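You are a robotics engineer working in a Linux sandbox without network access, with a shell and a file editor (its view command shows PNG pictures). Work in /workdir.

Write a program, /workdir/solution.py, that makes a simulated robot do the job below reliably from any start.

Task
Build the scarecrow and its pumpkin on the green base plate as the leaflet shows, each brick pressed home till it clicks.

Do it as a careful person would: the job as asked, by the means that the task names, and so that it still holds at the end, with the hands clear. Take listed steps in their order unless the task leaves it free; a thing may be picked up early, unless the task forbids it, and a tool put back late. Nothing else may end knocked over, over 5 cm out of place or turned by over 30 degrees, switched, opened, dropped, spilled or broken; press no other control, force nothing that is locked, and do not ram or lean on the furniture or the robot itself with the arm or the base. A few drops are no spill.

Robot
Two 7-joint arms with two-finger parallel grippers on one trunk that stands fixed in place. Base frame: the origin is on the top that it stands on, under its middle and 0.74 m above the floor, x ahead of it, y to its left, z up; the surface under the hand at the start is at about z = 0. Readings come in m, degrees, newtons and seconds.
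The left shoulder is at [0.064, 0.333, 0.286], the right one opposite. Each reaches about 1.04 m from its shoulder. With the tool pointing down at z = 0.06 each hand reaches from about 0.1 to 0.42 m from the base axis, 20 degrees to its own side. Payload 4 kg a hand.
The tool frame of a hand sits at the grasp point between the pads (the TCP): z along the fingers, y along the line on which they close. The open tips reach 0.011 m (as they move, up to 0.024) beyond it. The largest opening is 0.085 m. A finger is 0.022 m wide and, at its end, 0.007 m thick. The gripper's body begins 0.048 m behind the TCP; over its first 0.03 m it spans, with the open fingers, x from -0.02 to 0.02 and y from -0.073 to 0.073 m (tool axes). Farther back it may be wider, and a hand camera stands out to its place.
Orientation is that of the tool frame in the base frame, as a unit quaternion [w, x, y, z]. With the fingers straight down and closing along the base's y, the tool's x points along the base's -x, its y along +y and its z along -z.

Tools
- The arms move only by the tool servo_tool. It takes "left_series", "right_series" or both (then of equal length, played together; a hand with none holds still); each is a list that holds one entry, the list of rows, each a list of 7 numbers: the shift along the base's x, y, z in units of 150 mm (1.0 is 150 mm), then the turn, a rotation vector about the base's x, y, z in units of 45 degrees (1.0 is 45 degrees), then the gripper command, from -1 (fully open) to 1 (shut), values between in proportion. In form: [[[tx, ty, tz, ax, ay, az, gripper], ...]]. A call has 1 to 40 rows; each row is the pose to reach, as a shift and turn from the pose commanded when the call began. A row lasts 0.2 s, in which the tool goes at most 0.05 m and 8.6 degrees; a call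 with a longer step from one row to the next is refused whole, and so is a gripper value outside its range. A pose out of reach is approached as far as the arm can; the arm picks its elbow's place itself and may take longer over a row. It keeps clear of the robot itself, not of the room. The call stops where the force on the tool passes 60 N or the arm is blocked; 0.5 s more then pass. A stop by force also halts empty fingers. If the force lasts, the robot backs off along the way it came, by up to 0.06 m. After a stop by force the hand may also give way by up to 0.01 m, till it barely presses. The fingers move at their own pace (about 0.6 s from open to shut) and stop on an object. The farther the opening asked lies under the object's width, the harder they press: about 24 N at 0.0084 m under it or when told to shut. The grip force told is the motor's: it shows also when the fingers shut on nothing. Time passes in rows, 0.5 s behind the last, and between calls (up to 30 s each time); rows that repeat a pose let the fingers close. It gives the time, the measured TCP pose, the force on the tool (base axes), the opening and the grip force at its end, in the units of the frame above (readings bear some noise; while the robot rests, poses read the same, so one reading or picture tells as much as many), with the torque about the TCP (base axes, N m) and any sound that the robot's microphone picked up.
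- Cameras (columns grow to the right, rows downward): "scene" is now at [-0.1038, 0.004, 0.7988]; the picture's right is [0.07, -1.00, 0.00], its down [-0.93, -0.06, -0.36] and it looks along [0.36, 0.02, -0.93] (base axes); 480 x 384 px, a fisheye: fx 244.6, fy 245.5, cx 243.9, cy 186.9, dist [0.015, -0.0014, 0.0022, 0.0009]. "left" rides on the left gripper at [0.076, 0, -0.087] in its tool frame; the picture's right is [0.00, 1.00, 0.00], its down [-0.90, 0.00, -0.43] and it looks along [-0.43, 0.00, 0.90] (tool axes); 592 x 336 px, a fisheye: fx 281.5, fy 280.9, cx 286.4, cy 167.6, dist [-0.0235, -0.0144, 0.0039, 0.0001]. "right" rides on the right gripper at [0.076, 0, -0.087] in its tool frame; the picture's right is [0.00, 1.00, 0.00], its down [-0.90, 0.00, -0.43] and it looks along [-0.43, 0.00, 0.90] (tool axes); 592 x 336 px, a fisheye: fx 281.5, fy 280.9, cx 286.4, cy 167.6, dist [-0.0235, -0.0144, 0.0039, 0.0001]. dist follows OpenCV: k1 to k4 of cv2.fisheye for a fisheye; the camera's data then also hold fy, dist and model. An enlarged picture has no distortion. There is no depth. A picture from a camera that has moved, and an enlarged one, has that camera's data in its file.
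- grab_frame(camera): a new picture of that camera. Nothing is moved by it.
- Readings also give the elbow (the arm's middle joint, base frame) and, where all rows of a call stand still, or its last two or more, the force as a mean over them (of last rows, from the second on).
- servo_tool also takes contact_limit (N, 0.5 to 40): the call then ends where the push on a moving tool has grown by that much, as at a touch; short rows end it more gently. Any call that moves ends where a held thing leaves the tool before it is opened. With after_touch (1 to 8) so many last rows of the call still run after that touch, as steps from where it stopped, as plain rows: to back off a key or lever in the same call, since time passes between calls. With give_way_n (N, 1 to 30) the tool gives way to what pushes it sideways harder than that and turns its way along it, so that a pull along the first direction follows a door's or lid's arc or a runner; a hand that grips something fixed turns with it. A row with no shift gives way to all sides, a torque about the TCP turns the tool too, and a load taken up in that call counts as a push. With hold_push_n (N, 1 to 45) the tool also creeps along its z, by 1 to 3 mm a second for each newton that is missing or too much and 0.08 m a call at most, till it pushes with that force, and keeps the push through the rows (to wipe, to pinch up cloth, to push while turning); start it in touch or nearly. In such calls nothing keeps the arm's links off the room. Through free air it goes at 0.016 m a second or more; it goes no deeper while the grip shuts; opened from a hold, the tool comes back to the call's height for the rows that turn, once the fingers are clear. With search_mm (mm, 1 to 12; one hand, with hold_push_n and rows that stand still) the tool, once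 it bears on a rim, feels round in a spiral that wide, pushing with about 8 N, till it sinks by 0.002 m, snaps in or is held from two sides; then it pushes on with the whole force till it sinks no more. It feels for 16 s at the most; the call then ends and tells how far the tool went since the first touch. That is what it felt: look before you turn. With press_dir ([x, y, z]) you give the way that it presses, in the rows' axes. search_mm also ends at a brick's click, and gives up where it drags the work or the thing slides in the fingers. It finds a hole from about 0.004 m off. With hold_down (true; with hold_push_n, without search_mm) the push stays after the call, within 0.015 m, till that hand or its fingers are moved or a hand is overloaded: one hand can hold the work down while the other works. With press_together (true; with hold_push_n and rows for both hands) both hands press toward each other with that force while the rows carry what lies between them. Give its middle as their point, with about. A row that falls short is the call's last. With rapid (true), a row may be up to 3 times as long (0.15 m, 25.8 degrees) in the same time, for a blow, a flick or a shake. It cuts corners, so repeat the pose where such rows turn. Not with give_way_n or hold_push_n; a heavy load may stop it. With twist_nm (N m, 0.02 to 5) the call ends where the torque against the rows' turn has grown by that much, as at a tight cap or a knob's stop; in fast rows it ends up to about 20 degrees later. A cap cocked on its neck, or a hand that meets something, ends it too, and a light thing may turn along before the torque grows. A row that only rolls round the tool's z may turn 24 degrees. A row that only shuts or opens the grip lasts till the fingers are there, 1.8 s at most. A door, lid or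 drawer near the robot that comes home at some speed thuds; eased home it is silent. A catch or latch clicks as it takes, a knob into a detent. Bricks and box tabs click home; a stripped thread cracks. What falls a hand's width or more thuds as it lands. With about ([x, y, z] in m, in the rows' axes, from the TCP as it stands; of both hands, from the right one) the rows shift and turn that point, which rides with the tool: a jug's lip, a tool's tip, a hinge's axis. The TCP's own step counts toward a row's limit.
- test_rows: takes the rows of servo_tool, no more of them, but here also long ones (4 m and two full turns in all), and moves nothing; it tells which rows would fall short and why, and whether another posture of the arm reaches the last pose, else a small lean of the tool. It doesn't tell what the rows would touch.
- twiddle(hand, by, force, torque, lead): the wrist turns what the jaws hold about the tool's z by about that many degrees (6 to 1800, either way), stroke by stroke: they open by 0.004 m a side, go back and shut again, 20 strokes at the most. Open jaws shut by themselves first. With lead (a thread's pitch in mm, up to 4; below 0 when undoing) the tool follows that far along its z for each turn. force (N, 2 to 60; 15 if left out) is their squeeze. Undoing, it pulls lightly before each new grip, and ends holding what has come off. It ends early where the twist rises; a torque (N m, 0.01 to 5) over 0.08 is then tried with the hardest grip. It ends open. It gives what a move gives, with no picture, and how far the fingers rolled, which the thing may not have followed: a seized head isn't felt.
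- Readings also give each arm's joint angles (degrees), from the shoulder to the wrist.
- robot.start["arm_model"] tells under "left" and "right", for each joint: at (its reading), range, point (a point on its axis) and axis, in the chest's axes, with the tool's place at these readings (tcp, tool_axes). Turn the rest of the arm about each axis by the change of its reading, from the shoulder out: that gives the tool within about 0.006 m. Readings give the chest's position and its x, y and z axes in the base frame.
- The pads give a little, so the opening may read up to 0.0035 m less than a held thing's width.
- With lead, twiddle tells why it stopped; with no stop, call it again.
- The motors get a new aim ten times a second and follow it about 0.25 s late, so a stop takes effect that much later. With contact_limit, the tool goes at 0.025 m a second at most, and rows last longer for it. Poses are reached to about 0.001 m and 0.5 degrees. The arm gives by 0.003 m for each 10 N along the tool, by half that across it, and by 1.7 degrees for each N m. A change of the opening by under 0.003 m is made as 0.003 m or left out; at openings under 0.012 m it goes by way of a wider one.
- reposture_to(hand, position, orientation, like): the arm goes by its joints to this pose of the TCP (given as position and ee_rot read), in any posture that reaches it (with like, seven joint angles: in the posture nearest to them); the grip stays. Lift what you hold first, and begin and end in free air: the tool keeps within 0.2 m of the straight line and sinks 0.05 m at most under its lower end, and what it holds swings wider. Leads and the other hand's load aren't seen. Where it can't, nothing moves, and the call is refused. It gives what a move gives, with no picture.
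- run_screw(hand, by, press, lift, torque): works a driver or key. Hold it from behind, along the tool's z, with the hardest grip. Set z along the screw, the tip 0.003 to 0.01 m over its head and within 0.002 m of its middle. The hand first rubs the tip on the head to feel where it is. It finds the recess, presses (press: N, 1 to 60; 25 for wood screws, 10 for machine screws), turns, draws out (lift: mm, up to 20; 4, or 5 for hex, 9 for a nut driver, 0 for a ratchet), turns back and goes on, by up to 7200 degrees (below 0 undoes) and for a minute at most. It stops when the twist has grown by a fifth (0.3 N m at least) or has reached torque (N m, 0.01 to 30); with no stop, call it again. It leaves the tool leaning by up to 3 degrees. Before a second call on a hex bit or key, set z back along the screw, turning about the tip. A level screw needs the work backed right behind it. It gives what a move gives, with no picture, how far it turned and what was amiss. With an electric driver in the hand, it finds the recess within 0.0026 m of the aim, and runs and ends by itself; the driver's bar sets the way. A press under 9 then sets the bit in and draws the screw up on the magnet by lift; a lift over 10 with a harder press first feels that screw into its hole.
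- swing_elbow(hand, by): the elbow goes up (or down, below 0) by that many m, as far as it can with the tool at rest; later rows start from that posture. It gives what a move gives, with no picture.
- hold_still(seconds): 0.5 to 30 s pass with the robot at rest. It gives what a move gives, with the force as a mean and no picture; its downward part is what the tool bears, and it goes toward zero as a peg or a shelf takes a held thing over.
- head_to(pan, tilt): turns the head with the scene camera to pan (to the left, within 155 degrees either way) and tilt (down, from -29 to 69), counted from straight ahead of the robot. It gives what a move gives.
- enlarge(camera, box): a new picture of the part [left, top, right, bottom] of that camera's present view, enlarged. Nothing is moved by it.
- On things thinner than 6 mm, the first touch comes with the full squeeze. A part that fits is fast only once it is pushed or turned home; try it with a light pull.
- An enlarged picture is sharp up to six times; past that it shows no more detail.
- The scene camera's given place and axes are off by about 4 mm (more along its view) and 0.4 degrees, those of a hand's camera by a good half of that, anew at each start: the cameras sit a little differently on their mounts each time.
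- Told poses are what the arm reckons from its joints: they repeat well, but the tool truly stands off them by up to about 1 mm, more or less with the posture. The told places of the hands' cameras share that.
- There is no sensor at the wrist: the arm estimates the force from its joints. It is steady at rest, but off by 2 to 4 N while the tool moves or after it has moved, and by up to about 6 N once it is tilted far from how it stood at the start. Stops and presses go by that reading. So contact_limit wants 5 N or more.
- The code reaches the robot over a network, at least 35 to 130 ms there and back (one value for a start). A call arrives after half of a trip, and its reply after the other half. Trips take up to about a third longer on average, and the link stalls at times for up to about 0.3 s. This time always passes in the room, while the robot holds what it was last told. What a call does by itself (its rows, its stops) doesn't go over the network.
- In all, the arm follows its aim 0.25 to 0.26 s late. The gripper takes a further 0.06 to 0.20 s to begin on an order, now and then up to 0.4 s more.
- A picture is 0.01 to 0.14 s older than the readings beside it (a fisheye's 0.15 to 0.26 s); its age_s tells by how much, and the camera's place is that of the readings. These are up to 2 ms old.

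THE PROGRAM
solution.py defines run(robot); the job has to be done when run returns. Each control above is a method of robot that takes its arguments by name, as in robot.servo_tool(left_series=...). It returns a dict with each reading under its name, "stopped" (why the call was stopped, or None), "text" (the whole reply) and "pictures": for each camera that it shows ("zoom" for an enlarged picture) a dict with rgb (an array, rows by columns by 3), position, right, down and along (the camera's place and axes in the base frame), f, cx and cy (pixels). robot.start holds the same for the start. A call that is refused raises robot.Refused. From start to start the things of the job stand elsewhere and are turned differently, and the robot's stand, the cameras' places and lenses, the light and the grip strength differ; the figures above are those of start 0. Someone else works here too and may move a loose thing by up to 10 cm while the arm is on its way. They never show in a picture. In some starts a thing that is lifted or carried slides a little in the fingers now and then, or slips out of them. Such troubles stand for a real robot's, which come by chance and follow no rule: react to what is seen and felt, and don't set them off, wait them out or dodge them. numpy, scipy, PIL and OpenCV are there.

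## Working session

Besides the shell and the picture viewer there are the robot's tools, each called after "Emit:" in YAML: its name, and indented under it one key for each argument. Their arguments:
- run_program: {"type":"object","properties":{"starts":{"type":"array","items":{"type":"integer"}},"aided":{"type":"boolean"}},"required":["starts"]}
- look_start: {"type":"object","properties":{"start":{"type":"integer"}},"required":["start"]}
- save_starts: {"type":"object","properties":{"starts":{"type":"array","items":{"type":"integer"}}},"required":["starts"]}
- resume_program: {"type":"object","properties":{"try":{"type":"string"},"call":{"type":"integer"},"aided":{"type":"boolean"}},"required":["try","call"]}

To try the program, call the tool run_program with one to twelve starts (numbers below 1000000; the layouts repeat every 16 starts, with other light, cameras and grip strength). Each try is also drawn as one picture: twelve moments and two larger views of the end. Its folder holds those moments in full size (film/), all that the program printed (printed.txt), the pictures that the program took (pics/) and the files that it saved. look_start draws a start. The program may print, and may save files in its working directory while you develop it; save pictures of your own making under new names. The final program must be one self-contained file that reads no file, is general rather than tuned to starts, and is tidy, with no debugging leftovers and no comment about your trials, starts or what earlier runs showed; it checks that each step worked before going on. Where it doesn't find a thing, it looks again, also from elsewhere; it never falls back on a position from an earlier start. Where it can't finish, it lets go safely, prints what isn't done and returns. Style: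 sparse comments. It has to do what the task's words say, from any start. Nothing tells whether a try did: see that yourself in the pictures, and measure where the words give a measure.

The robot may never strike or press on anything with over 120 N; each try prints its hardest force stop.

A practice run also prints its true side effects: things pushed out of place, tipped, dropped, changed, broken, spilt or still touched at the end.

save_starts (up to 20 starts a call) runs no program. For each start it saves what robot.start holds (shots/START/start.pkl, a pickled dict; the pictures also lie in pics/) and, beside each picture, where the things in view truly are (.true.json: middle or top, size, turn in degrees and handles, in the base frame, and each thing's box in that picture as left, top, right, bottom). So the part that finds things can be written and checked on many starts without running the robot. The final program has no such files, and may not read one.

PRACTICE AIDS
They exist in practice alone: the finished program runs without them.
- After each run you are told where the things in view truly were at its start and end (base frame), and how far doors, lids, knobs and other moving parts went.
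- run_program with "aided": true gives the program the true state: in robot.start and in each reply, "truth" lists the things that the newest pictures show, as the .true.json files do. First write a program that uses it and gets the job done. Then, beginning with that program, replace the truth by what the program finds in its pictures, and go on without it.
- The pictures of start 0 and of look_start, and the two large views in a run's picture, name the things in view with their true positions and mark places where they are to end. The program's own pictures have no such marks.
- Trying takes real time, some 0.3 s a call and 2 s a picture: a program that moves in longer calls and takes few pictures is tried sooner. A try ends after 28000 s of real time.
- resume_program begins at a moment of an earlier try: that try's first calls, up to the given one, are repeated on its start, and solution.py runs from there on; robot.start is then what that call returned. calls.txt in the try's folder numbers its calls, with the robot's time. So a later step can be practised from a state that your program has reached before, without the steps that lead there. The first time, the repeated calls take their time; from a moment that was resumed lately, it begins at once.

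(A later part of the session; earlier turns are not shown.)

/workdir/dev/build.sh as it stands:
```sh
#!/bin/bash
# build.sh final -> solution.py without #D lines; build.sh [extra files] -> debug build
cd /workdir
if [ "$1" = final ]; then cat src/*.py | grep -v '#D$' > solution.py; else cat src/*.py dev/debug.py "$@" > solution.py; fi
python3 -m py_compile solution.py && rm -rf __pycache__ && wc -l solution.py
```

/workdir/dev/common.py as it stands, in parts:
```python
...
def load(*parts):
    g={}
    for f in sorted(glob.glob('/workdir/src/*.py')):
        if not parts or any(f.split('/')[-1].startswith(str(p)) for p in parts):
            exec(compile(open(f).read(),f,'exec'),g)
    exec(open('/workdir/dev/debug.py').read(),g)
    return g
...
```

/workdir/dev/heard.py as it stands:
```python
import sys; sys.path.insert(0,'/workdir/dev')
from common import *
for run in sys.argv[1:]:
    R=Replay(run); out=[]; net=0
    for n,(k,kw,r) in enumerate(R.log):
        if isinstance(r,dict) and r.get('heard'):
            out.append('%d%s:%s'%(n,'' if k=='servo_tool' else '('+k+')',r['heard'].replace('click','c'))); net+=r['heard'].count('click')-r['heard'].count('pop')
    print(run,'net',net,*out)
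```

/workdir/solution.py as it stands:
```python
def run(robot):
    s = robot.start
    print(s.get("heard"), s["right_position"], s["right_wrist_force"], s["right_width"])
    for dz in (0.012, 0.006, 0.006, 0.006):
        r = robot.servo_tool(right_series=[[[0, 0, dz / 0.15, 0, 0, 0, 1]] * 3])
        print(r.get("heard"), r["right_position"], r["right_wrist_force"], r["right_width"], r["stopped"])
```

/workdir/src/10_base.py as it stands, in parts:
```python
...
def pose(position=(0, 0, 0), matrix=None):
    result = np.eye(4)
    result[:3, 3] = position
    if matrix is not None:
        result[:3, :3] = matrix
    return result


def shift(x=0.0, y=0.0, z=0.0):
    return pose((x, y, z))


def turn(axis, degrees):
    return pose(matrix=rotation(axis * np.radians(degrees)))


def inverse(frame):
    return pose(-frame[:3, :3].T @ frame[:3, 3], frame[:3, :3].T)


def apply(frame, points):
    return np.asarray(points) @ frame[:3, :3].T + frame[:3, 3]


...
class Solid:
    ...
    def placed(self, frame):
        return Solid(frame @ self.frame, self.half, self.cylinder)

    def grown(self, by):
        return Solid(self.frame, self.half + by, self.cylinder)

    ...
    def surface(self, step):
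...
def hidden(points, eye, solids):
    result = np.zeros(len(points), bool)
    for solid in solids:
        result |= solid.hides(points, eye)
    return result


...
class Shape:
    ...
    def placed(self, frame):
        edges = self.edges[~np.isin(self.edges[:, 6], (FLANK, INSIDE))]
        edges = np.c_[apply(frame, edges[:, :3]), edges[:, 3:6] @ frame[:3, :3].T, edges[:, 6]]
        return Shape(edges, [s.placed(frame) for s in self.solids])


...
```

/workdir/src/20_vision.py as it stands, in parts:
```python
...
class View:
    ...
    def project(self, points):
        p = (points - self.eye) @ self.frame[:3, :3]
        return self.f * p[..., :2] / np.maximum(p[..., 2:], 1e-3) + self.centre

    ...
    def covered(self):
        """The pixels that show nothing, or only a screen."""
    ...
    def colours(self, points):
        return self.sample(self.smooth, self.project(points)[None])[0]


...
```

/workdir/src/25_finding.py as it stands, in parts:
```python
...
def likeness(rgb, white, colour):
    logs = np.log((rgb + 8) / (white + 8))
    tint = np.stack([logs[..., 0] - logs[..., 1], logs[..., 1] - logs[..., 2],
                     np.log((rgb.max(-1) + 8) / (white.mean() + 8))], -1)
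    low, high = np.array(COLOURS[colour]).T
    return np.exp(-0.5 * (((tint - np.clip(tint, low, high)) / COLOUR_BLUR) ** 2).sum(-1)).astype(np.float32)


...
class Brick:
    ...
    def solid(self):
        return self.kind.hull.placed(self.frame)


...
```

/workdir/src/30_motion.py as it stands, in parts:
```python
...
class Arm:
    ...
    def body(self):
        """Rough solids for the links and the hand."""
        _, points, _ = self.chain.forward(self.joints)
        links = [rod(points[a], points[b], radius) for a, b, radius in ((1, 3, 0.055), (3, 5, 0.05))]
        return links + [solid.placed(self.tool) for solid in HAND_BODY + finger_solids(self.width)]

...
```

```bash
cd /workdir; export OMP_NUM_THREADS=1 OPENBLAS_NUM_THREADS=1; cat > /tmp/sweep.py <<'EOF'
def sweep(view, parts, frame, radius):
    """The pose, shifted and turned on the level, in which some coloured solids best cover their colours."""
    size = np.array(view.rgb.shape[1::-1]) // 4
    small = cv2.resize(view.smooth, tuple(size), interpolation=cv2.INTER_AREA)
    free = cv2.resize(1.0 - view.covered(), tuple(size), interpolation=cv2.INTER_AREA)
    votes = np.array([np.pad((2 * likeness(small, view.white, colour) - 1) * free, 1) for _, colour in parts])
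    skins = [solid.surface(0.006) for solid, _ in parts]
    points, part = np.vstack(skins), np.repeat(np.arange(len(parts)), [len(skin) for skin in skins])
    for reach, swing in ((radius, 12), (0.012, 4), (0.004, 1.5)):
        seen = ~hidden(points, apply(inverse(frame), view.eye), [solid.grown(-0.0003) for solid, _ in parts])
        shifts = np.mgrid[-reach:reach:21j, -reach:reach:21j, 0:1].reshape(3, -1).T
        options = []
        for yaw in np.linspace(-swing, swing, 5):
            turned = frame @ turn(Z, yaw)
            pixels = view.project(apply(turned, points[seen]) + shifts[:, None])
            column, row = np.clip(pixels // 4 + 1, 0, size + 1).astype(int).T
            scores = votes[part[seen, None], row, column].sum(0)
            options.append((scores.max(), pose(shifts[scores.argmax()]) @ turned))
        frame = max(options, key=lambda option: option[0])[1]
    return frame
EOF
cat > dev/views.py <<'EOF'
import sys; sys.path.insert(0,'/workdir/dev')
from common import *
def views(g,every=1):
    k=0
    for f in sorted(glob.glob('/tmp/views/*.pkl')):
        for d in pickle.load(open(f,'rb')):
            k+=1
            if k%every: continue
            v=g['View'](g['cv2'].imread(d['file'])[...,::-1].copy(),d['frame'],d['f'],*d['centre']); v.white=d['white']
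            v.screens=[g['Solid'](**s) for s in d['screens']]
            w=g['World']([]); w.board=d['board']; w.built=[g['STEPS'][i] for i in d['built']]; w.plate=d['guess']
            yield d,v,w
EOF
cat > /tmp/b.py <<'EOF'
import sys; sys.path.insert(0,'/workdir/dev')
from views import *
g=load(); exec(open('/tmp/sweep.py').read(),g); globals().update(g); g['_log']=lambda *a:None
rng=np.random.default_rng(0); rows=[]; t=time.time()
for d,v,w in views(g,2):
    parts=[(BASE.body,'green')]+[(s.kind.body.placed(s.seat),s.kind.colour) for s in w.built]
    start=shift(*rng.uniform(-.03,.03,2))@d['result']@turn(Z,rng.normal(0,5))
    f=sweep(v,parts,start,.05); e=gap(f,d['result']); rows.append((len(w.built),e[0]*1e3,e[1]))
    if e[0]>.005 or e[1]>5: print(d['run'],d['n'],len(w.built),(apply(inverse(d['result']),f[:3,3])*1e3).round(),round(e[1],1))
a=np.array(rows); print(len(a),np.percentile(a[:,1],[50,80,95]),np.percentile(a[:,2],[50,80,95]),(time.time()-t)/len(a))
EOF
python3 /tmp/b.py
```

```text
048_start157 76 1 [-7. -5. -0.] 0.3
048_start157 91 1 [-8. -6. -0.] 3.7
048_start157 110 2 [ 4.  6. -0.] 0.7
048_start157 136 3 [-3.  4. -0.] 0.4
048_start157 243 5 [4. 4. 0.] 4.7
048_start157 423 10 [-88.  -5.   0.] 8.5
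048_start157 489 12 [34.  1.  0.] 4.5
048_start158 71 1 [-5.  1. -0.] 0.1
048_start158 97 2 [-8.  2.  0.] 0.3
048_start158 110 2 [61.  1. -0.] 0.7
048_start158 165 4 [-5.  2. -0.] 0.6
048_start158 492 12 [-67.  -0.  -0.] 3.9
048_start159 68 1 [-3.  5. -0.] 0.1
048_start159 136 2 [ 7. -6. -0.] 3.7
048_start159 163 3 [-2. -5.  0.] 4.8
048_start159 231 5 [ 6.  4. -0.] 0.8
048_start159 242 5 [ 7.  2. -0.] 1.2
048_start159 261 6 [ 4.  3. -0.] 0.2
048_start159 349 9 [ 5.  3. -0.] 0.7
048_start159 383 10 [5. 2. 0.] 1.0
048_start159 402 11 [-94. -52.   0.] 17.2
048_start159 431 12 [33.  1. -0.] 5.8
048_start160 42 0 [ 3. -4. -0.] 0.4
048_start160 75 1 [-7. -3. -0.] 0.1
048_start160 105 2 [ 4.  5. -0.] 0.2
048_start160 120 2 [ 4.  6. -0.] 0.8
048_start160 378 8 [-7.  2.  0.] 0.1
048_start160 406 9 [-5.  2. -0.] 0.5
048_start165 52 0 [-11.   1.  -0.] 1.1
048_start165 101 1 [-6. -2. -0.] 0.5
048_start165 144 3 [ 5.  1. -0.] 0.1
048_start165 223 5 [-4.  3. -0.] 3.6
048_start165 289 7 [34.  3. -0.] 0.1
048_start165 314 8 [-4.  6. -0.] 9.2
048_start165 392 11 [ 13. -80.   0.] 15.0
048_start165 447 12 [4. 3. 0.] 1.0
048_start167 113 1 [-4.  5. -0.] 0.8
048_start167 132 2 [ 8. -6. -0.] 2.9
048_start167 244 5 [-1.  6. -0.] 2.8
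048_start171 120 1 [-8.  5. -0.] 0.5
048_start171 134 1 [-3.  6. -0.] 2.1
048_start171 386 9 [90. -4. -0.] 6.0
048_start171 441 11 [-96. -17.   0.] 13.0
048_start171 457 11 [104.  16.  -0.] 13.9
048_start171 477 12 [-1.  5. -0.] 1.2
048_start171 491 12 [14.  2.  0.] 2.3
048_start172 44 0 [4. 4. 0.] 0.5
048_start172 76 1 [-3.  4. -0.] 0.4
048_start172 85 1 [-0.  6. -0.] 1.3
048_start172 104 2 [-5.  1. -0.] 0.6
048_start172 129 3 [-3. -6.  0.] 4.4
048_start172 204 5 [ 8.  3. -0.] 1.1
048_start172 440 12 [9. 2. 0.] 0.6
179 [ 4.29987283  5.61917173 33.7122657 ] [0.69577206 1.91223715 4.74573968] 0.376577911430231
```

```bash
cd /workdir; dev/build.sh; df -h /workdir | tail -1
```

```text
2517 solution.py
/dev/vda        252G  5.0G   77G   7% /
```

Emit:
run_program:
  starts: [2005,2012,2013,2014,2015,2021,2024,2037]

```text
start 2005: the program ran to its end; ended at 777 s after 490 calls; force stops 0; side effects: none; picture: runs/060_start2005/film.png
truly, at the start (base frame, m): green base plate middle [0.333, -0.207, 0.014], turned 120.0 degrees; brown two-by-three brick middle [0.211, -0.529, 0.019], turned -164.0 degrees; brown two-by-three brick middle [0.087, -0.426, 0.012], turned -38.0 degrees; blue two-by-two brick middle [0.44, 0.0, 0.018], turned -37.0 degrees; blue two-by-two brick middle [0.292, 0.083, 0.021], turned -85.0 degrees; blue two-by-six brick middle [0.385, 0.106, 0.019], turned -14.0 degrees; red two-by-four brick middle [0.311, -0.381, 0.021], turned 87.0 degrees; red two-by-eight brick middle [0.31, -0.048, 0.021], turned 90.0 degrees; yellow two-by-two brick middle [0.465, -0.286, 0.012], turned -16.0 degrees; yellow two-by-two brick middle [0.218, 0.129, 0.012], turned -94.0 degrees; orange round brick middle [0.231, 0.077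, 0.021], turned -15.0 degrees; black two-by-four building plate middle [0.365, -0.465, 0.014], turned -79.0 degrees; black two-by-two brick middle [0.213, -0.444, 0.019], turned 58.0 degrees; orange round brick middle [0.133, -0.037, 0.012], turned -43.0 degrees; scarecrow leaflet middle [0.619, -0.189, 0.133], turned -92.0 degrees; orange t-shirt middle [0.317, -0.742, 0.033], its own corners (two of the hem, then the upper outer ends) [[0.262, -0.773, 0.006], [0.273, -0.707, 0.006], [0.298, -0.658, 0.008], [0.344, -0.766, 0.005]], the middle of its top edge [0.317, -0.68, 0.031], 21% lying open
truly, at the end (base frame, m): green base plate middle [0.331, -0.207, 0.014], turned 119.0 degrees; brown two-by-three brick middle [0.323, -0.175, 0.027], turned -151.0 degrees; brown two-by-three brick middle [0.354, -0.231, 0.027], turned 29.0 degrees; blue two-by-two brick middle [0.361, -0.227, 0.046], turned -61.0 degrees; blue two-by-two brick middle [0.33, -0.171, 0.046], turned -61.0 degrees; blue two-by-six brick middle [0.345, -0.199, 0.066], turned -61.0 degrees; red two-by-four brick middle [0.345, -0.199, 0.085], turned 119.0 degrees; red two-by-eight brick middle [0.345, -0.199, 0.104], turned 119.0 degrees; yellow two-by-two brick middle [0.368, -0.241, 0.123], turned -61.0 degrees; yellow two-by-two brick middle [0.322, -0.157, 0.123], turned -61.0 degrees; orange round brick middle [0.303, -0.222, 0.027], turned -61.0 degrees; black two-by-four building plate middle [0.345, -0.199, 0.136], turned -61.0 degrees; black two-by-two brick middle [0.345, -0.199, 0.149], turned 29.0 degrees; orange round brick middle [0.345, -0.199, 0.123], turned -61.0 degrees

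start 2012: the program ran to its end; ended at 761 s after 466 calls; force stops 0; side effects: none; picture: runs/060_start2012/film.png
truly, at the start (base frame, m): green base plate middle [0.327, -0.212, 0.014], turned 104.0 degrees; brown two-by-three brick middle [0.104, -0.445, 0.012], turned 96.0 degrees; brown two-by-three brick middle [0.262, -0.413, 0.021], turned -82.0 degrees; blue two-by-two brick middle [0.387, -0.026, 0.021], turned -175.0 degrees; blue two-by-two brick middle [0.462, 0.074, 0.012], turned -7.0 degrees; blue two-by-six brick middle [0.358, 0.063, 0.021], turned 1.0 degrees; red two-by-four brick middle [0.391, -0.408, 0.021], turned 68.0 degrees; red two-by-eight brick middle [0.31, -0.048, 0.021], turned 90.0 degrees; yellow two-by-two brick middle [0.447, -0.215, 0.017], turned -134.0 degrees; yellow two-by-two brick middle [0.19, 0.053, 0.012], turned -170.0 degrees; orange round brick middle [0.192, -0.073, 0.012], turned 120.0 degrees; black two-by-four building plate middle [0.339, -0.559, 0.014], turned 26.0 degrees; black two-by-two brick middle [0.188, -0.415, 0.012], turned 59.0 degrees; orange round brick middle [0.262, 0.115, 0.016], turned 160.0 degrees; orange t-shirt middle [0.317, -0.742, 0.033], its own corners (two of the hem, then the upper outer ends) [[0.262, -0.773, 0.006], [0.273, -0.707, 0.006], [0.298, -0.658, 0.008], [0.344, -0.766, 0.005]], the middle of its top edge [0.317, -0.68, 0.031], 21% lying open; small laundry bin middle [0.305, -0.735, 0.038], turned -90.0 degrees
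truly, at the end (base frame, m): green base plate middle [0.326, -0.212, 0.014], turned 104.0 degrees; brown two-by-three brick middle [0.31, -0.183, 0.027], turned -166.0 degrees; brown two-by-three brick middle [0.326, -0.245, 0.027], turned -166.0 degrees; blue two-by-two brick middle [0.318, -0.247, 0.046], turned -166.0 degrees; blue two-by-two brick middle [0.303, -0.185, 0.046], turned 14.0 degrees; blue two-by-six brick middle [0.31, -0.216, 0.066], turned -76.0 degrees; red two-by-four brick middle [0.31, -0.216, 0.085], turned 104.0 degrees; red two-by-eight brick middle [0.31, -0.216, 0.104], turned 104.0 degrees; yellow two-by-two brick middle [0.299, -0.169, 0.123], turned -166.0 degrees; yellow two-by-two brick middle [0.322, -0.262, 0.123], turned -166.0 degrees; orange round brick middle [0.31, -0.215, 0.123], turned 104.0 degrees; black two-by-four building plate middle [0.31, -0.215, 0.136], turned 104.0 degrees; black two-by-two brick middle [0.31, -0.215, 0.149], turned 14.0 degrees; orange round brick middle [0.357, -0.204, 0.027], turned -166.0 degrees
#41 96s !! the fingers missed the brown 2x3 brick
#181 297s !! the red 2x4 brick is not where it was

start 2013: the program ran to its end; ended at 816 s after 484 calls; force stops 0; side effects: none; picture: runs/060_start2013/film.png
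truly, at the start (base frame, m): green base plate middle [0.475, -0.003, 0.014], turned -121.0 degrees; brown two-by-three brick middle [0.625, -0.218, 0.012], turned -174.0 degrees; brown two-by-three brick middle [0.699, -0.22, 0.012], turned -42.0 degrees; blue two-by-two brick middle [0.27, 0.04, 0.021], turned 52.0 degrees; blue two-by-two brick middle [0.247, 0.11, 0.012], turned 39.0 degrees; blue two-by-six brick middle [0.121, -0.02, 0.017], turned -51.0 degrees; red two-by-four brick middle [0.675, -0.078, 0.021], turned 11.0 degrees; red two-by-eight brick middle [0.298, -0.04, 0.021], turned -180.0 degrees; yellow two-by-two brick middle [0.599, -0.05, 0.021], turned -133.0 degrees; yellow two-by-two brick middle [0.185, -0.256, 0.012], turned -48.0 degrees; orange round brick middle [0.12, -0.133, 0.012], turned -128.0 degrees; black two-by-four building plate middle [0.718, 0.077, 0.014], turned 179.0 degrees; black two-by-two brick middle [0.83, -0.119, 0.012], turned -114.0 degrees; orange round brick middle [0.218, -0.19, 0.012], turned -157.0 degrees; scarecrow leaflet middle [0.426, 0.289, 0.133], turned 1.0 degrees; brick play board middle [0.48, -0.025, 0.005], turned 0.0 degrees
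truly, at the end (base frame, m): green base plate middle [0.473, -0.003, 0.014], turned -122.0 degrees; brown two-by-three brick middle [0.497, 0.02, 0.027], turned 148.0 degrees; brown two-by-three brick middle [0.463, -0.034, 0.027], turned -32.0 degrees; blue two-by-two brick middle [0.504, 0.016, 0.046], turned 58.0 degrees; blue two-by-two brick middle [0.47, -0.038, 0.046], turned 58.0 degrees; blue two-by-six brick middle [0.487, -0.011, 0.066], turned -122.0 degrees; red two-by-four brick middle [0.487, -0.011, 0.085], turned 58.0 degrees; red two-by-eight brick middle [0.487, -0.011, 0.104], turned -122.0 degrees; yellow two-by-two brick middle [0.512, 0.03, 0.123], turned -122.0 degrees; yellow two-by-two brick middle [0.462, -0.052, 0.123], turned -32.0 degrees; orange round brick middle [0.487, -0.011, 0.123], turned -122.0 degrees; black two-by-four building plate middle [0.487, -0.011, 0.136], turned -122.0 degrees; black two-by-two brick middle [0.487, -0.011, 0.149], turned -122.0 degrees; orange round brick middle [0.446, 0.014, 0.027], turned -32.0 degrees

start 2014: the program ran to its end; ended at 779 s after 497 calls; force stops 0; side effects: none; picture: runs/060_start2014/film.png
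truly, at the start (base frame, m): green base plate middle [0.369, 0.129, 0.014], turned -8.0 degrees; brown two-by-three brick middle [0.187, -0.129, 0.012], turned 158.0 degrees; brown two-by-three brick middle [0.124, -0.009, 0.012], turned 53.0 degrees; blue two-by-two brick middle [0.361, 0.373, 0.021], turned -131.0 degrees; blue two-by-two brick middle [0.455, 0.505, 0.012], turned -5.0 degrees; blue two-by-six brick middle [0.387, 0.477, 0.021], turned 96.0 degrees; red two-by-four brick middle [0.435, -0.03, 0.02], turned 8.0 degrees; red two-by-eight brick middle [0.31, 0.352, 0.021], turned 90.0 degrees; yellow two-by-two brick middle [0.401, 0.242, 0.021], turned 123.0 degrees; yellow two-by-two brick middle [0.186, 0.407, 0.012], turned 80.0 degrees; orange round brick middle [0.217, 0.498, 0.016], turned 40.0 degrees; black two-by-four building plate middle [0.328, -0.151, 0.014], turned 31.0 degrees; black two-by-two brick middle [0.26, -0.036, 0.021], turned -170.0 degrees; orange round brick middle [0.207, 0.318, 0.016], turned 133.0 degrees; scarecrow leaflet middle [0.594, 0.04, 0.133], turned -88.0 degrees; brick play board middle [0.325, 0.17, 0.005], turned -90.0 degrees
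truly, at the end (base frame, m): green base plate middle [0.369, 0.131, 0.014], turned -7.0 degrees; brown two-by-three brick middle [0.338, 0.142, 0.027], turned 83.0 degrees; brown two-by-three brick middle [0.401, 0.135, 0.027], turned 83.0 degrees; blue two-by-two brick middle [0.402, 0.143, 0.046], turned -97.0 degrees; blue two-by-two brick middle [0.339, 0.15, 0.046], turned -7.0 degrees; blue two-by-six brick middle [0.371, 0.146, 0.066], turned 173.0 degrees; red two-by-four brick middle [0.371, 0.146, 0.085], turned -7.0 degrees; red two-by-eight brick middle [0.371, 0.146, 0.104], turned 173.0 degrees; yellow two-by-two brick middle [0.323, 0.152, 0.123], turned 83.0 degrees; yellow two-by-two brick middle [0.418, 0.141, 0.123], turned 83.0 degrees; orange round brick middle [0.365, 0.099, 0.027], turned -97.0 degrees; black two-by-four building plate middle [0.371, 0.146, 0.136], turned -7.0 degrees; black two-by-two brick middle [0.371, 0.146, 0.149], turned 173.0 degrees; orange round brick middle [0.371, 0.146, 0.123], turned 173.0 degrees

start 2015: the program ran to its end; ended at 708 s after 444 calls; force stops 0; side effects: none; picture: runs/060_start2015/film.png
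truly, at the start (base frame, m): green base plate middle [0.332, -0.232, 0.014], turned 122.0 degrees; brown two-by-three brick middle [0.127, -0.459, 0.012], turned 112.0 degrees; brown two-by-three brick middle [0.245, -0.374, 0.021], turned 91.0 degrees; blue two-by-two brick middle [0.443, 0.11, 0.012], turned 47.0 degrees; blue two-by-two brick middle [0.455, -0.02, 0.012], turned -84.0 degrees; blue two-by-six brick middle [0.358, 0.082, 0.021], turned -46.0 degrees; red two-by-four brick middle [0.426, -0.44, 0.021], turned -112.0 degrees; red two-by-eight brick middle [0.31, -0.048, 0.021], turned 90.0 degrees; yellow two-by-two brick middle [0.32, -0.348, 0.021], turned 43.0 degrees; yellow two-by-two brick middle [0.224, 0.128, 0.012], turned 158.0 degrees; orange round brick middle [0.147, -0.081, 0.012], turned -134.0 degrees; black two-by-four building plate middle [0.309, -0.419, 0.014], turned -131.0 degrees; black two-by-two brick middle [0.223, -0.499, 0.021], turned -87.0 degrees; orange round brick middle [0.238, -0.003, 0.021], turned 141.0 degrees; scarecrow leaflet middle [0.61, -0.214, 0.133], turned -88.0 degrees; brick play board middle [0.325, -0.23, 0.005], turned -90.0 degrees
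truly, at the end (base frame, m): green base plate middle [0.332, -0.234, 0.014], turned 123.0 degrees; brown two-by-three brick middle [0.308, -0.211, 0.027], turned -147.0 degrees; brown two-by-three brick middle [0.343, -0.265, 0.027], turned 33.0 degrees; blue two-by-two brick middle [0.336, -0.269, 0.046], turned 33.0 degrees; blue two-by-two brick middle [0.301, -0.215, 0.046], turned -57.0 degrees; blue two-by-six brick middle [0.319, -0.242, 0.066], turned -57.0 degrees; red two-by-four brick middle [0.319, -0.242, 0.085], turned -57.0 degrees; red two-by-eight brick middle [0.319, -0.242, 0.104], turned 123.0 degrees; yellow two-by-two brick middle [0.293, -0.202, 0.123], turned 33.0 degrees; yellow two-by-two brick middle [0.345, -0.283, 0.123], turned 123.0 degrees; orange round brick middle [0.359, -0.216, 0.027], turned -146.0 degrees; black two-by-four building plate middle [0.319, -0.242, 0.136], turned -57.0 degrees; black two-by-two brick middle [0.319, -0.242, 0.149], turned -57.0 degrees; orange round brick middle [0.319, -0.242, 0.123], turned 123.0 degrees

start 2021: the program ran to its end; ended at 780 s after 473 calls; force stops 0; side effects: none; picture: runs/060_start2021/film.png
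truly, at the start (base frame, m): green base plate middle [0.333, -0.207, 0.014], turned 120.0 degrees; brown two-by-three brick middle [0.211, -0.529, 0.019], turned -164.0 degrees; brown two-by-three brick middle [0.087, -0.426, 0.012], turned -38.0 degrees; blue two-by-two brick middle [0.44, 0.0, 0.018], turned -37.0 degrees; blue two-by-two brick middle [0.292, 0.083, 0.021], turned -85.0 degrees; blue two-by-six brick middle [0.385, 0.106, 0.019], turned -14.0 degrees; red two-by-four brick middle [0.311, -0.381, 0.021], turned 87.0 degrees; red two-by-eight brick middle [0.31, -0.048, 0.021], turned 90.0 degrees; yellow two-by-two brick middle [0.465, -0.286, 0.012], turned -16.0 degrees; yellow two-by-two brick middle [0.218, 0.129, 0.012], turned -94.0 degrees; orange round brick middle [0.231, 0.077, 0.021], turned -15.0 degrees; black two-by-four building plate middle [0.365, -0.465, 0.014], turned -79.0 degrees; black two-by-two brick middle [0.213, -0.444, 0.019], turned 58.0 degrees; orange round brick middle [0.133, -0.037, 0.012], turned -43.0 degrees; scarecrow leaflet middle [0.619, -0.189, 0.133], turned -92.0 degrees; brick play board middle [0.325, -0.23, 0.005], turned -90.0 degrees
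truly, at the end (base frame, m): green base plate middle [0.336, -0.203, 0.014], turned 120.0 degrees; brown two-by-three brick middle [0.327, -0.172, 0.027], turned -150.0 degrees; brown two-by-three brick middle [0.359, -0.227, 0.027], turned 30.0 degrees; blue two-by-two brick middle [0.334, -0.168, 0.046], turned -60.0 degrees; blue two-by-two brick middle [0.366, -0.223, 0.046], turned -60.0 degrees; blue two-by-six brick middle [0.35, -0.195, 0.066], turned -60.0 degrees; red two-by-four brick middle [0.35, -0.195, 0.085], turned 120.0 degrees; red two-by-eight brick middle [0.35, -0.195, 0.104], turned 120.0 degrees; yellow two-by-two brick middle [0.374, -0.237, 0.123], turned -59.0 degrees; yellow two-by-two brick middle [0.325, -0.154, 0.123], turned -60.0 degrees; orange round brick middle [0.308, -0.22, 0.027], turned -60.0 degrees; black two-by-four building plate middle [0.35, -0.195, 0.136], turned -60.0 degrees; black two-by-two brick middle [0.35, -0.195, 0.149], turned 30.0 degrees; orange round brick middle [0.35, -0.195, 0.123], turned -59.0 degrees
#117 231s !! the fingers missed the blue 2x2 brick
#206 360s !! the red 2x4 brick is not where it was

start 2024: the program ran to its end; ended at 740 s after 509 calls; force stops 0; side effects: none; picture: runs/060_start2024/film.png
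truly, at the start (base frame, m): green base plate middle [0.402, -0.08, 0.014], turned -2.0 degrees; brown two-by-three brick middle [0.728, -0.146, 0.017], turned -93.0 degrees; brown two-by-three brick middle [0.579, -0.21, 0.012], turned -16.0 degrees; blue two-by-two brick middle [0.225, 0.076, 0.021], turned 172.0 degrees; blue two-by-two brick middle [0.079, 0.103, 0.016], turned 135.0 degrees; blue two-by-six brick middle [0.13, 0.032, 0.021], turned 178.0 degrees; red two-by-four brick middle [0.684, 0.025, 0.021], turned -1.0 degrees; red two-by-eight brick middle [0.215, -0.038, 0.021], turned -179.0 degrees; yellow two-by-two brick middle [0.381, 0.059, 0.021], turned -72.0 degrees; yellow two-by-two brick middle [0.149, -0.281, 0.012], turned 71.0 degrees; orange round brick middle [0.073, -0.094, 0.021], turned -147.0 degrees; black two-by-four building plate middle [0.558, -0.062, 0.014], turned 169.0 degrees; black two-by-two brick middle [0.547, -0.124, 0.021], turned 178.0 degrees; orange round brick middle [0.181, -0.16, 0.012], turned -30.0 degrees; scarecrow leaflet middle [0.368, 0.234, 0.133], turned 2.0 degrees; brick play board middle [0.397, -0.023, 0.005], turned 0.0 degrees
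truly, at the end (base frame, m): green base plate middle [0.402, -0.081, 0.014], turned -2.0 degrees; brown two-by-three brick middle [0.37, -0.088, 0.027], turned -92.0 degrees; brown two-by-three brick middle [0.434, -0.09, 0.027], turned -92.0 degrees; blue two-by-two brick middle [0.433, -0.098, 0.046], turned 178.0 degrees; blue two-by-two brick middle [0.369, -0.096, 0.046], turned 178.0 degrees; blue two-by-six brick middle [0.401, -0.097, 0.066], turned 178.0 degrees; red two-by-four brick middle [0.401, -0.097, 0.085], turned -2.0 degrees; red two-by-eight brick middle [0.401, -0.097, 0.104], turned 178.0 degrees; yellow two-by-two brick middle [0.449, -0.098, 0.124], turned -92.0 degrees; yellow two-by-two brick middle [0.353, -0.095, 0.123], turned 88.0 degrees; orange round brick middle [0.403, -0.049, 0.027], turned -2.0 degrees; black two-by-four building plate middle [0.401, -0.097, 0.136], turned 178.0 degrees; black two-by-two brick middle [0.401, -0.097, 0.149], turned 178.0 degrees; orange round brick middle [0.401, -0.097, 0.123], turned -92.0 degrees

start 2037: the program ran to its end; ended at 765 s after 474 calls; force stops 0; side effects: none; picture: runs/060_start2037/film.png
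truly, at the start (base frame, m): green base plate middle [0.333, -0.207, 0.014], turned 120.0 degrees; brown two-by-three brick middle [0.211, -0.529, 0.019], turned -164.0 degrees; brown two-by-three brick middle [0.087, -0.426, 0.012], turned -38.0 degrees; blue two-by-two brick middle [0.44, 0.001, 0.018], turned -37.0 degrees; blue two-by-two brick middle [0.292, 0.083, 0.021], turned -85.0 degrees; blue two-by-six brick middle [0.385, 0.106, 0.019], turned -14.0 degrees; red two-by-four brick middle [0.311, -0.38, 0.021], turned 87.0 degrees; red two-by-eight brick middle [0.31, -0.048, 0.021], turned 90.0 degrees; yellow two-by-two brick middle [0.465, -0.286, 0.012], turned -16.0 degrees; yellow two-by-two brick middle [0.218, 0.129, 0.012], turned -94.0 degrees; orange round brick middle [0.231, 0.077, 0.021], turned -14.0 degrees; black two-by-four building plate middle [0.365, -0.465, 0.014], turned -78.0 degrees; black two-by-two brick middle [0.214, -0.444, 0.019], turned 59.0 degrees; orange round brick middle [0.133, -0.037, 0.012], turned -43.0 degrees; orange t-shirt middle [0.317, -0.742, 0.033], its own corners (two of the hem, then the upper outer ends) [[0.262, -0.773, 0.006], [0.273, -0.707, 0.006], [0.298, -0.658, 0.008], [0.345, -0.766, 0.005]], the middle of its top edge [0.317, -0.68, 0.031], 21% lying open; brick play board middle [0.325, -0.23, 0.005], turned -90.0 degrees
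truly, at the end (base frame, m): green base plate middle [0.331, -0.207, 0.014], turned 120.0 degrees; brown two-by-three brick middle [0.322, -0.176, 0.027], turned -150.0 degrees; brown two-by-three brick middle [0.354, -0.231, 0.027], turned 30.0 degrees; blue two-by-two brick middle [0.361, -0.227, 0.046], turned -60.0 degrees; blue two-by-two brick middle [0.329, -0.172, 0.046], turned -60.0 degrees; blue two-by-six brick middle [0.345, -0.199, 0.066], turned -60.0 degrees; red two-by-four brick middle [0.345, -0.199, 0.085], turned 120.0 degrees; red two-by-eight brick middle [0.345, -0.199, 0.104], turned 120.0 degrees; yellow two-by-two brick middle [0.369, -0.241, 0.123], turned -60.0 degrees; yellow two-by-two brick middle [0.32, -0.158, 0.123], turned -60.0 degrees; orange round brick middle [0.303, -0.223, 0.027], turned -60.0 degrees; black two-by-four building plate middle [0.345, -0.199, 0.136], turned -60.0 degrees; black two-by-two brick middle [0.344, -0.199, 0.149], turned 30.0 degrees; orange round brick middle [0.345, -0.199, 0.123], turned -60.0 degrees
```

```bash
cd /workdir; export OMP_NUM_THREADS=1 OPENBLAS_NUM_THREADS=1; python3 dev/heard.py $(cd runs; ls -d 060_*); grep -h -E 'calibration|structure|one stud' runs/060_*/log.txt | cut -c1-170
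```

```text
060_start2005 net 13 55:c 94:c 120:c 146:c 176:c 220:c 245:c 272:c 298:c 325:c 351:c 424:c 485:c
060_start2012 net 13 63:c 88:c 114:c 141:c 169:c 219:c 259:c 284:c 309:c 335:c 396:c 429:c 458:c
060_start2013 net 13 58:c 87:c 114:c 141:c 203:c 253:c 300:c 328:c 358:c 389:c 416:c 444:c 476:c
060_start2014 net 13 52:c 81:c 107:c 135:c 180:c 222:c 265:c 288:c 329:c 373:c 419:c 448:c 489:c
060_start2015 net 13 55:c 102:c 129:c 157:c 184:c 230:c 274:c 297:c 323:c 349:c 382:c 408:c 436:c
060_start2021 net 13 59:c 99:c 138:c 170:c 197:c 242:c 270:c 301:c 327:c 353:c 379:c 426:c 465:c
060_start2024 net 13 54:c 80:c 108:c 135:c 182:c 230:c 324:c 347:c 388:c 415:c 442:c 469:c 501:c
060_start2037 net 13 59:c 98:c 124:c 152:c 196:c 242:c 268:c 294:c 326:c 352:c 378:c 415:c 467:c
#22 65s structure 4 0.90 0.93 1.00
#28 78s structure 4 0.91 0.94 1.00
#28 78s calibration right [0.12 -0.07 1.40] [-0.05 0.20 0.09] worst 0.69 0.91 0.92 [176 167 141]
#433 671s structure 3 0.77 0.76 1.00
#439 690s calibration left [1.98 0.87 -2.37] [-0.15 -0.12 -0.10] worst 1.42 0.76 0.77 [156 145 121]
#22 65s structure 4 0.80 0.93 1.00
#28 79s structure 4 0.88 0.93 1.00
#28 79s calibration right [0.15 1.38 -4.15] [-0.16 0.11 0.05] worst 0.83 0.85 0.89 [140 139 113]
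#367 595s structure 3 0.66 0.75 1.00
#373 612s structure 3 0.65 0.76 1.00
#373 612s calibration left [-0.07 -1.78 1.14] [-0.12 -0.09 -0.04] worst 0.66 0.69 0.68 [156 159 131]
#24 71s structure 4 0.93 0.94 1.00
#30 85s calibration right [2.37 2.22 1.64] [-0.24 -0.06 -0.07] worst 0.85 0.94 0.91 [169 160 139]
#159 302s calibration left [1.67 -0.48 -4.50] [-0.07 -0.04 -0.05] worst 0.97 0.80 0.79 [161 153 135]
#467 778s structure 9 0.82 0.41 0.15
#24 70s structure 3 0.86 0.96 1.00
#30 82s structure 3 0.91 0.94 1.00
#30 82s calibration left [-1.42 -2.53 -2.47] [-0.09 0.02 0.03] worst 0.84 0.90 0.92 [151 155 142]
#341 500s structure 3 0.71 0.80 1.00
#347 512s structure 3 0.72 0.80 1.00
#347 512s calibration right [-0.20 0.64 3.63] [-0.10 -0.00 0.00] worst 0.73 0.74 0.74 [169 158 135]
#484 752s structure 9 0.82 0.38 0.18
#24 64s structure 3 0.78 0.96 1.00
#30 77s structure 3 0.78 0.94 1.00
#30 77s calibration left [3.53 -0.68 1.45] [-0.00 0.04 -0.03] worst 1.18 0.84 0.83 [146 128 105]
#67 141s structure 3 0.78 0.78 1.00
#73 154s calibration right [-2.32 -1.73 -2.91] [-0.15 -0.16 -0.04] worst 1.04 0.78 0.80 [188 165 139]
#431 673s structure 9 0.69 0.43 0.17
#438 687s structure 9 0.74 0.40 0.18
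#30 91s calibration right [0.02 -0.85 -4.41] [0.12 0.13 0.06] worst 0.88 0.88 0.89 [173 158 130]
#400 632s structure 5 0.75 0.72 0.30
#441 720s structure 3 0.73 0.83 1.00
#441 720s calibration left [0.57 -1.84 -1.43] [0.07 0.15 0.06] worst 0.61 0.78 0.76 [174 156 125]
#24 63s structure 3 0.81 0.87 1.00
#30 76s structure 4 0.81 0.85 1.00
#30 76s calibration right [1.59 2.31 0.05] [-0.15 0.04 -0.01] worst 0.77 0.83 0.83 [194 193 170]
#359 521s structure 3 0.75 0.84 1.00
#365 533s calibration left [1.04 1.06 7.06] [-0.10 0.04 0.00] worst 1.41 0.78 0.77 [206 196 172]
#461 664s structure 3 0.87 0.84 0.62
#24 65s structure 3 0.84 0.92 1.00
#30 78s calibration right [-1.02 -1.80 1.68] [0.20 -0.02 0.01] worst 0.69 0.87 0.88 [190 183 163]
#429 673s structure 3 0.75 0.70 1.00
#435 691s structure 3 0.73 0.77 1.00
#435 691s calibration left [-0.02 -0.52 -2.40] [0.09 -0.10 -0.05] worst 0.48 0.72 0.74 [186 180 164]
```

View /workdir/runs/060_start2005/film.png

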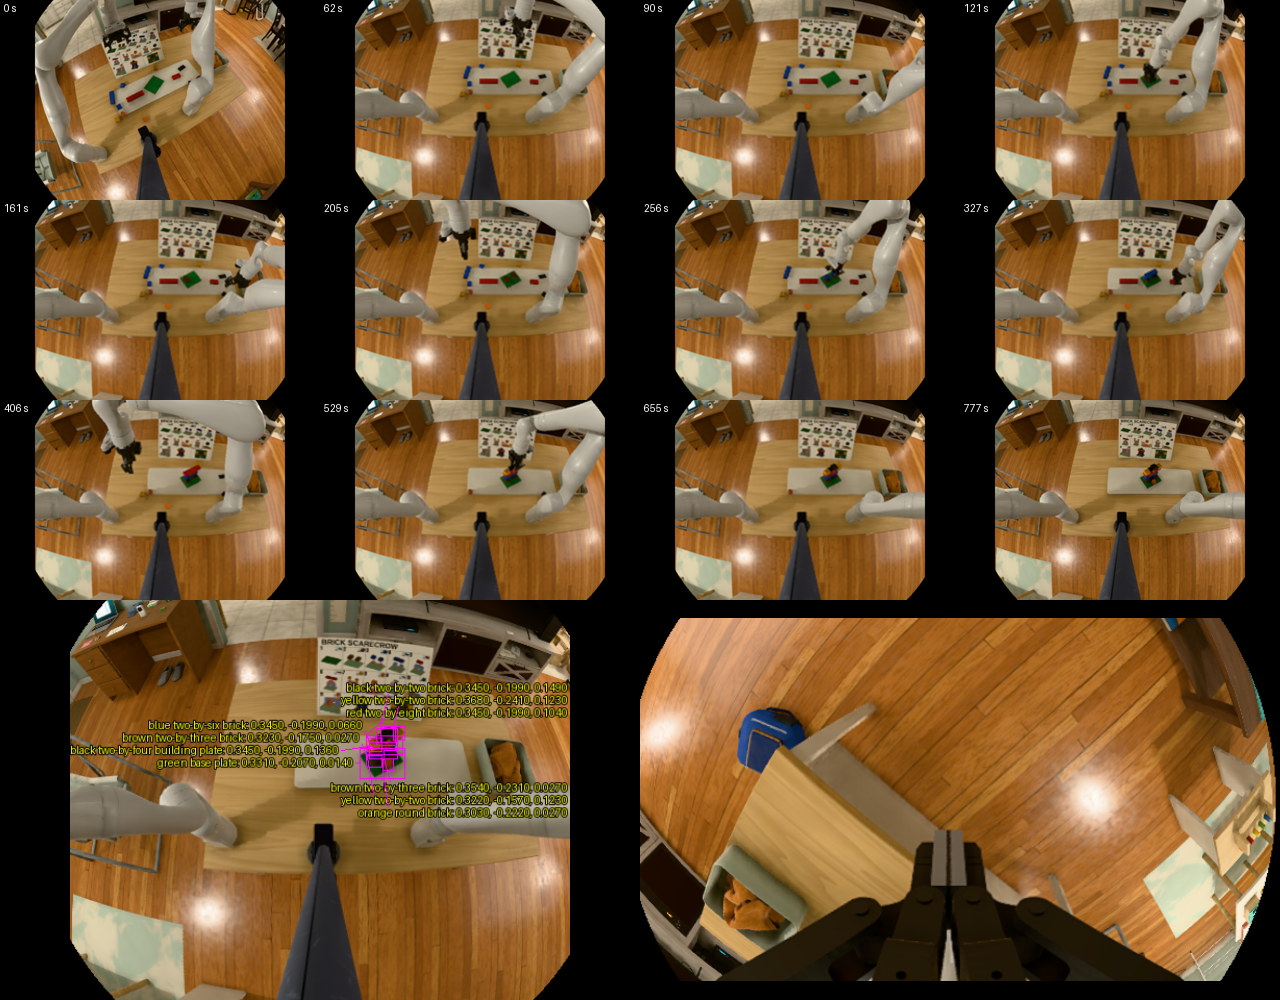

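```bash
cd /workdir; dev/build.sh final; cp solution.py dev/final_2.py; awk 'length>120' solution.py | wc -l; grep -n -E 'note|spy|#D|open\(|pickle|truth|start [0-9]|trial runs|print\(' solution.py; python3 -m pyflakes solution.py 2>&1 | head; sed -n 1,125p solution.py; grep -n '#' solution.py | grep -v -- '-----' | cut -c1-160
```

```text
2439 solution.py
0
2214:            print(f"No click was heard from the {step.name}, though the brick is felt to be quite down.")
2329:        """Puts things right after a joint was heard to come apart: notes what has come off and presses the rest."""
2347:            print("A joint popped and did not click again when it was pressed.")
2438:        print(f"Not finished: {reason}. Still to be set: {left}.")
python3.13: No module named pyflakes
"""Builds the brick scarecrow and its pumpkin on the green base plate."""
import contextlib
import functools
import itertools

import cv2
import numpy as np
from numpy.lib.stride_tricks import sliding_window_view
from scipy.optimize import least_squares
from scipy.spatial.transform import Rotation

PITCH = 0.016
BRICK_HEIGHT = 0.0192
PLATE_HEIGHT = 0.0064
STUD_HEIGHT = 0.0042
STUD_RADIUS = 0.0047
HOLE_RADIUS = 0.00285
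PLAY = 0.00028
WALL = 0.0029
TUBE_RADII = (0.0047, 0.0065)
BOARD_SIZE = (0.66, 0.21, 0.009)
PLATE_TOP = BOARD_SIZE[2] + PLATE_HEIGHT
BIN_SIZE = (0.22, 0.22, 0.075)
LEAFLET_WIDTH, LEAFLET_HEIGHT, LEAFLET_RUN = 0.42, 0.265, 0.153
X, Y, Z = np.eye(3)


class Trouble(Exception):
    """A step did not work; the caller may try another way."""


class NoWay(Trouble):
    """An arm cannot get somewhere; nothing has moved."""


class Missing(Trouble):
    """A thing is not where it was taken to be."""


class Stuck(Exception):
    """The job cannot be finished."""


# ---------------------------------------------------------------- poses

def unit(v):
    return v / np.maximum(np.linalg.norm(v, axis=-1, keepdims=True), 1e-12)


def rotation(vector):
    return cv2.Rodrigues(np.asarray(vector, float))[0]


def rotation_vector(matrix):
    return Rotation.from_matrix(matrix[:3, :3]).as_rotvec()


def pose(position=(0, 0, 0), matrix=None):
    result = np.eye(4)
    result[:3, 3] = position
    if matrix is not None:
        result[:3, :3] = matrix
    return result


def shift(x=0.0, y=0.0, z=0.0):
    return pose((x, y, z))


def turn(axis, degrees):
    return pose(matrix=rotation(axis * np.radians(degrees)))


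def inverse(frame):
    return pose(-frame[:3, :3].T @ frame[:3, 3], frame[:3, :3].T)


def apply(frame, points):
    return np.asarray(points) @ frame[:3, :3].T + frame[:3, 3]


def difference(a, b):
    """Shift and rotation vector that lead from pose b to pose a."""
    return np.r_[a[:3, 3] - b[:3, 3], rotation_vector(a[:3, :3] @ b[:3, :3].T)]


def moved(frame, step):
    return pose(frame[:3, 3] + step[:3], rotation(step[3:]) @ frame[:3, :3])


def gap(a, b):
    """Distance in m and angle in degrees between two poses."""
    step = difference(a, b)
    return np.linalg.norm(step[:3]), np.degrees(np.linalg.norm(step[3:]))


def within(a, b, distance, angle):
    """Whether two poses are less than a distance and an angle apart."""
    return bool(np.less(gap(a, b), (distance, angle)).all())


def apart(a, b):
    """The level distance between two points."""
    return np.linalg.norm((a - b)[..., :2], axis=-1)


def heading(frame):
    return np.degrees(np.arctan2(frame[1, 0], frame[0, 0]))


def lean(frame):
    return np.degrees(np.arccos(np.clip(frame[2, 2], -1, 1)))


def level(frame, z):
    return shift(frame[0, 3], frame[1, 3], z) @ turn(Z, heading(frame))


def wrap(degrees):
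    return (degrees + 180) % 360 - 180


# ---------------------------------------------------------------- shapes

class Solid:
521:# Bounds of log(red / green), log(green / blue) and log(brightness), against the grey of the board.
741:# Probes: points that look pale, and for each two more of which at least one looks warm.
801:LASTING_LAG = 0.6  # the share of the hand's lag that outlasts a short move
802:SIDE_STIFFNESS = 2000  # N/m
803:MOST_GIVE = 0.036  # how far the aim may lie under a pressing hand
804:OUTWARD_GIVE = 0.85  # how far a loaded hand gives outward for its way up, per metre of reach
1610:CLEARLY = 0.08  # by how much a new fit has to beat an old one
1739:            # The studs repeat, so a fit can be one stud off.
1998:PARTING_PRESS, LIGHT_PRESS, GRIP_PRESS, TOP_PRESS = 7, 17, 25, 42  # N
1999:STUD_FORCE = 3.6  # N that it may take at most to push a brick over one stud
2000:ENTERED, HALF_IN, SEATED = 0.0035, 0.0023, 0.0015  # heights over the seat
2158:            # It stands on the studs: their known height tells how far the picture erred along the line of sight.
2272:BLANKS = ValueError, IndexError, cv2.error  # from a picture or a plan with nothing in it
```

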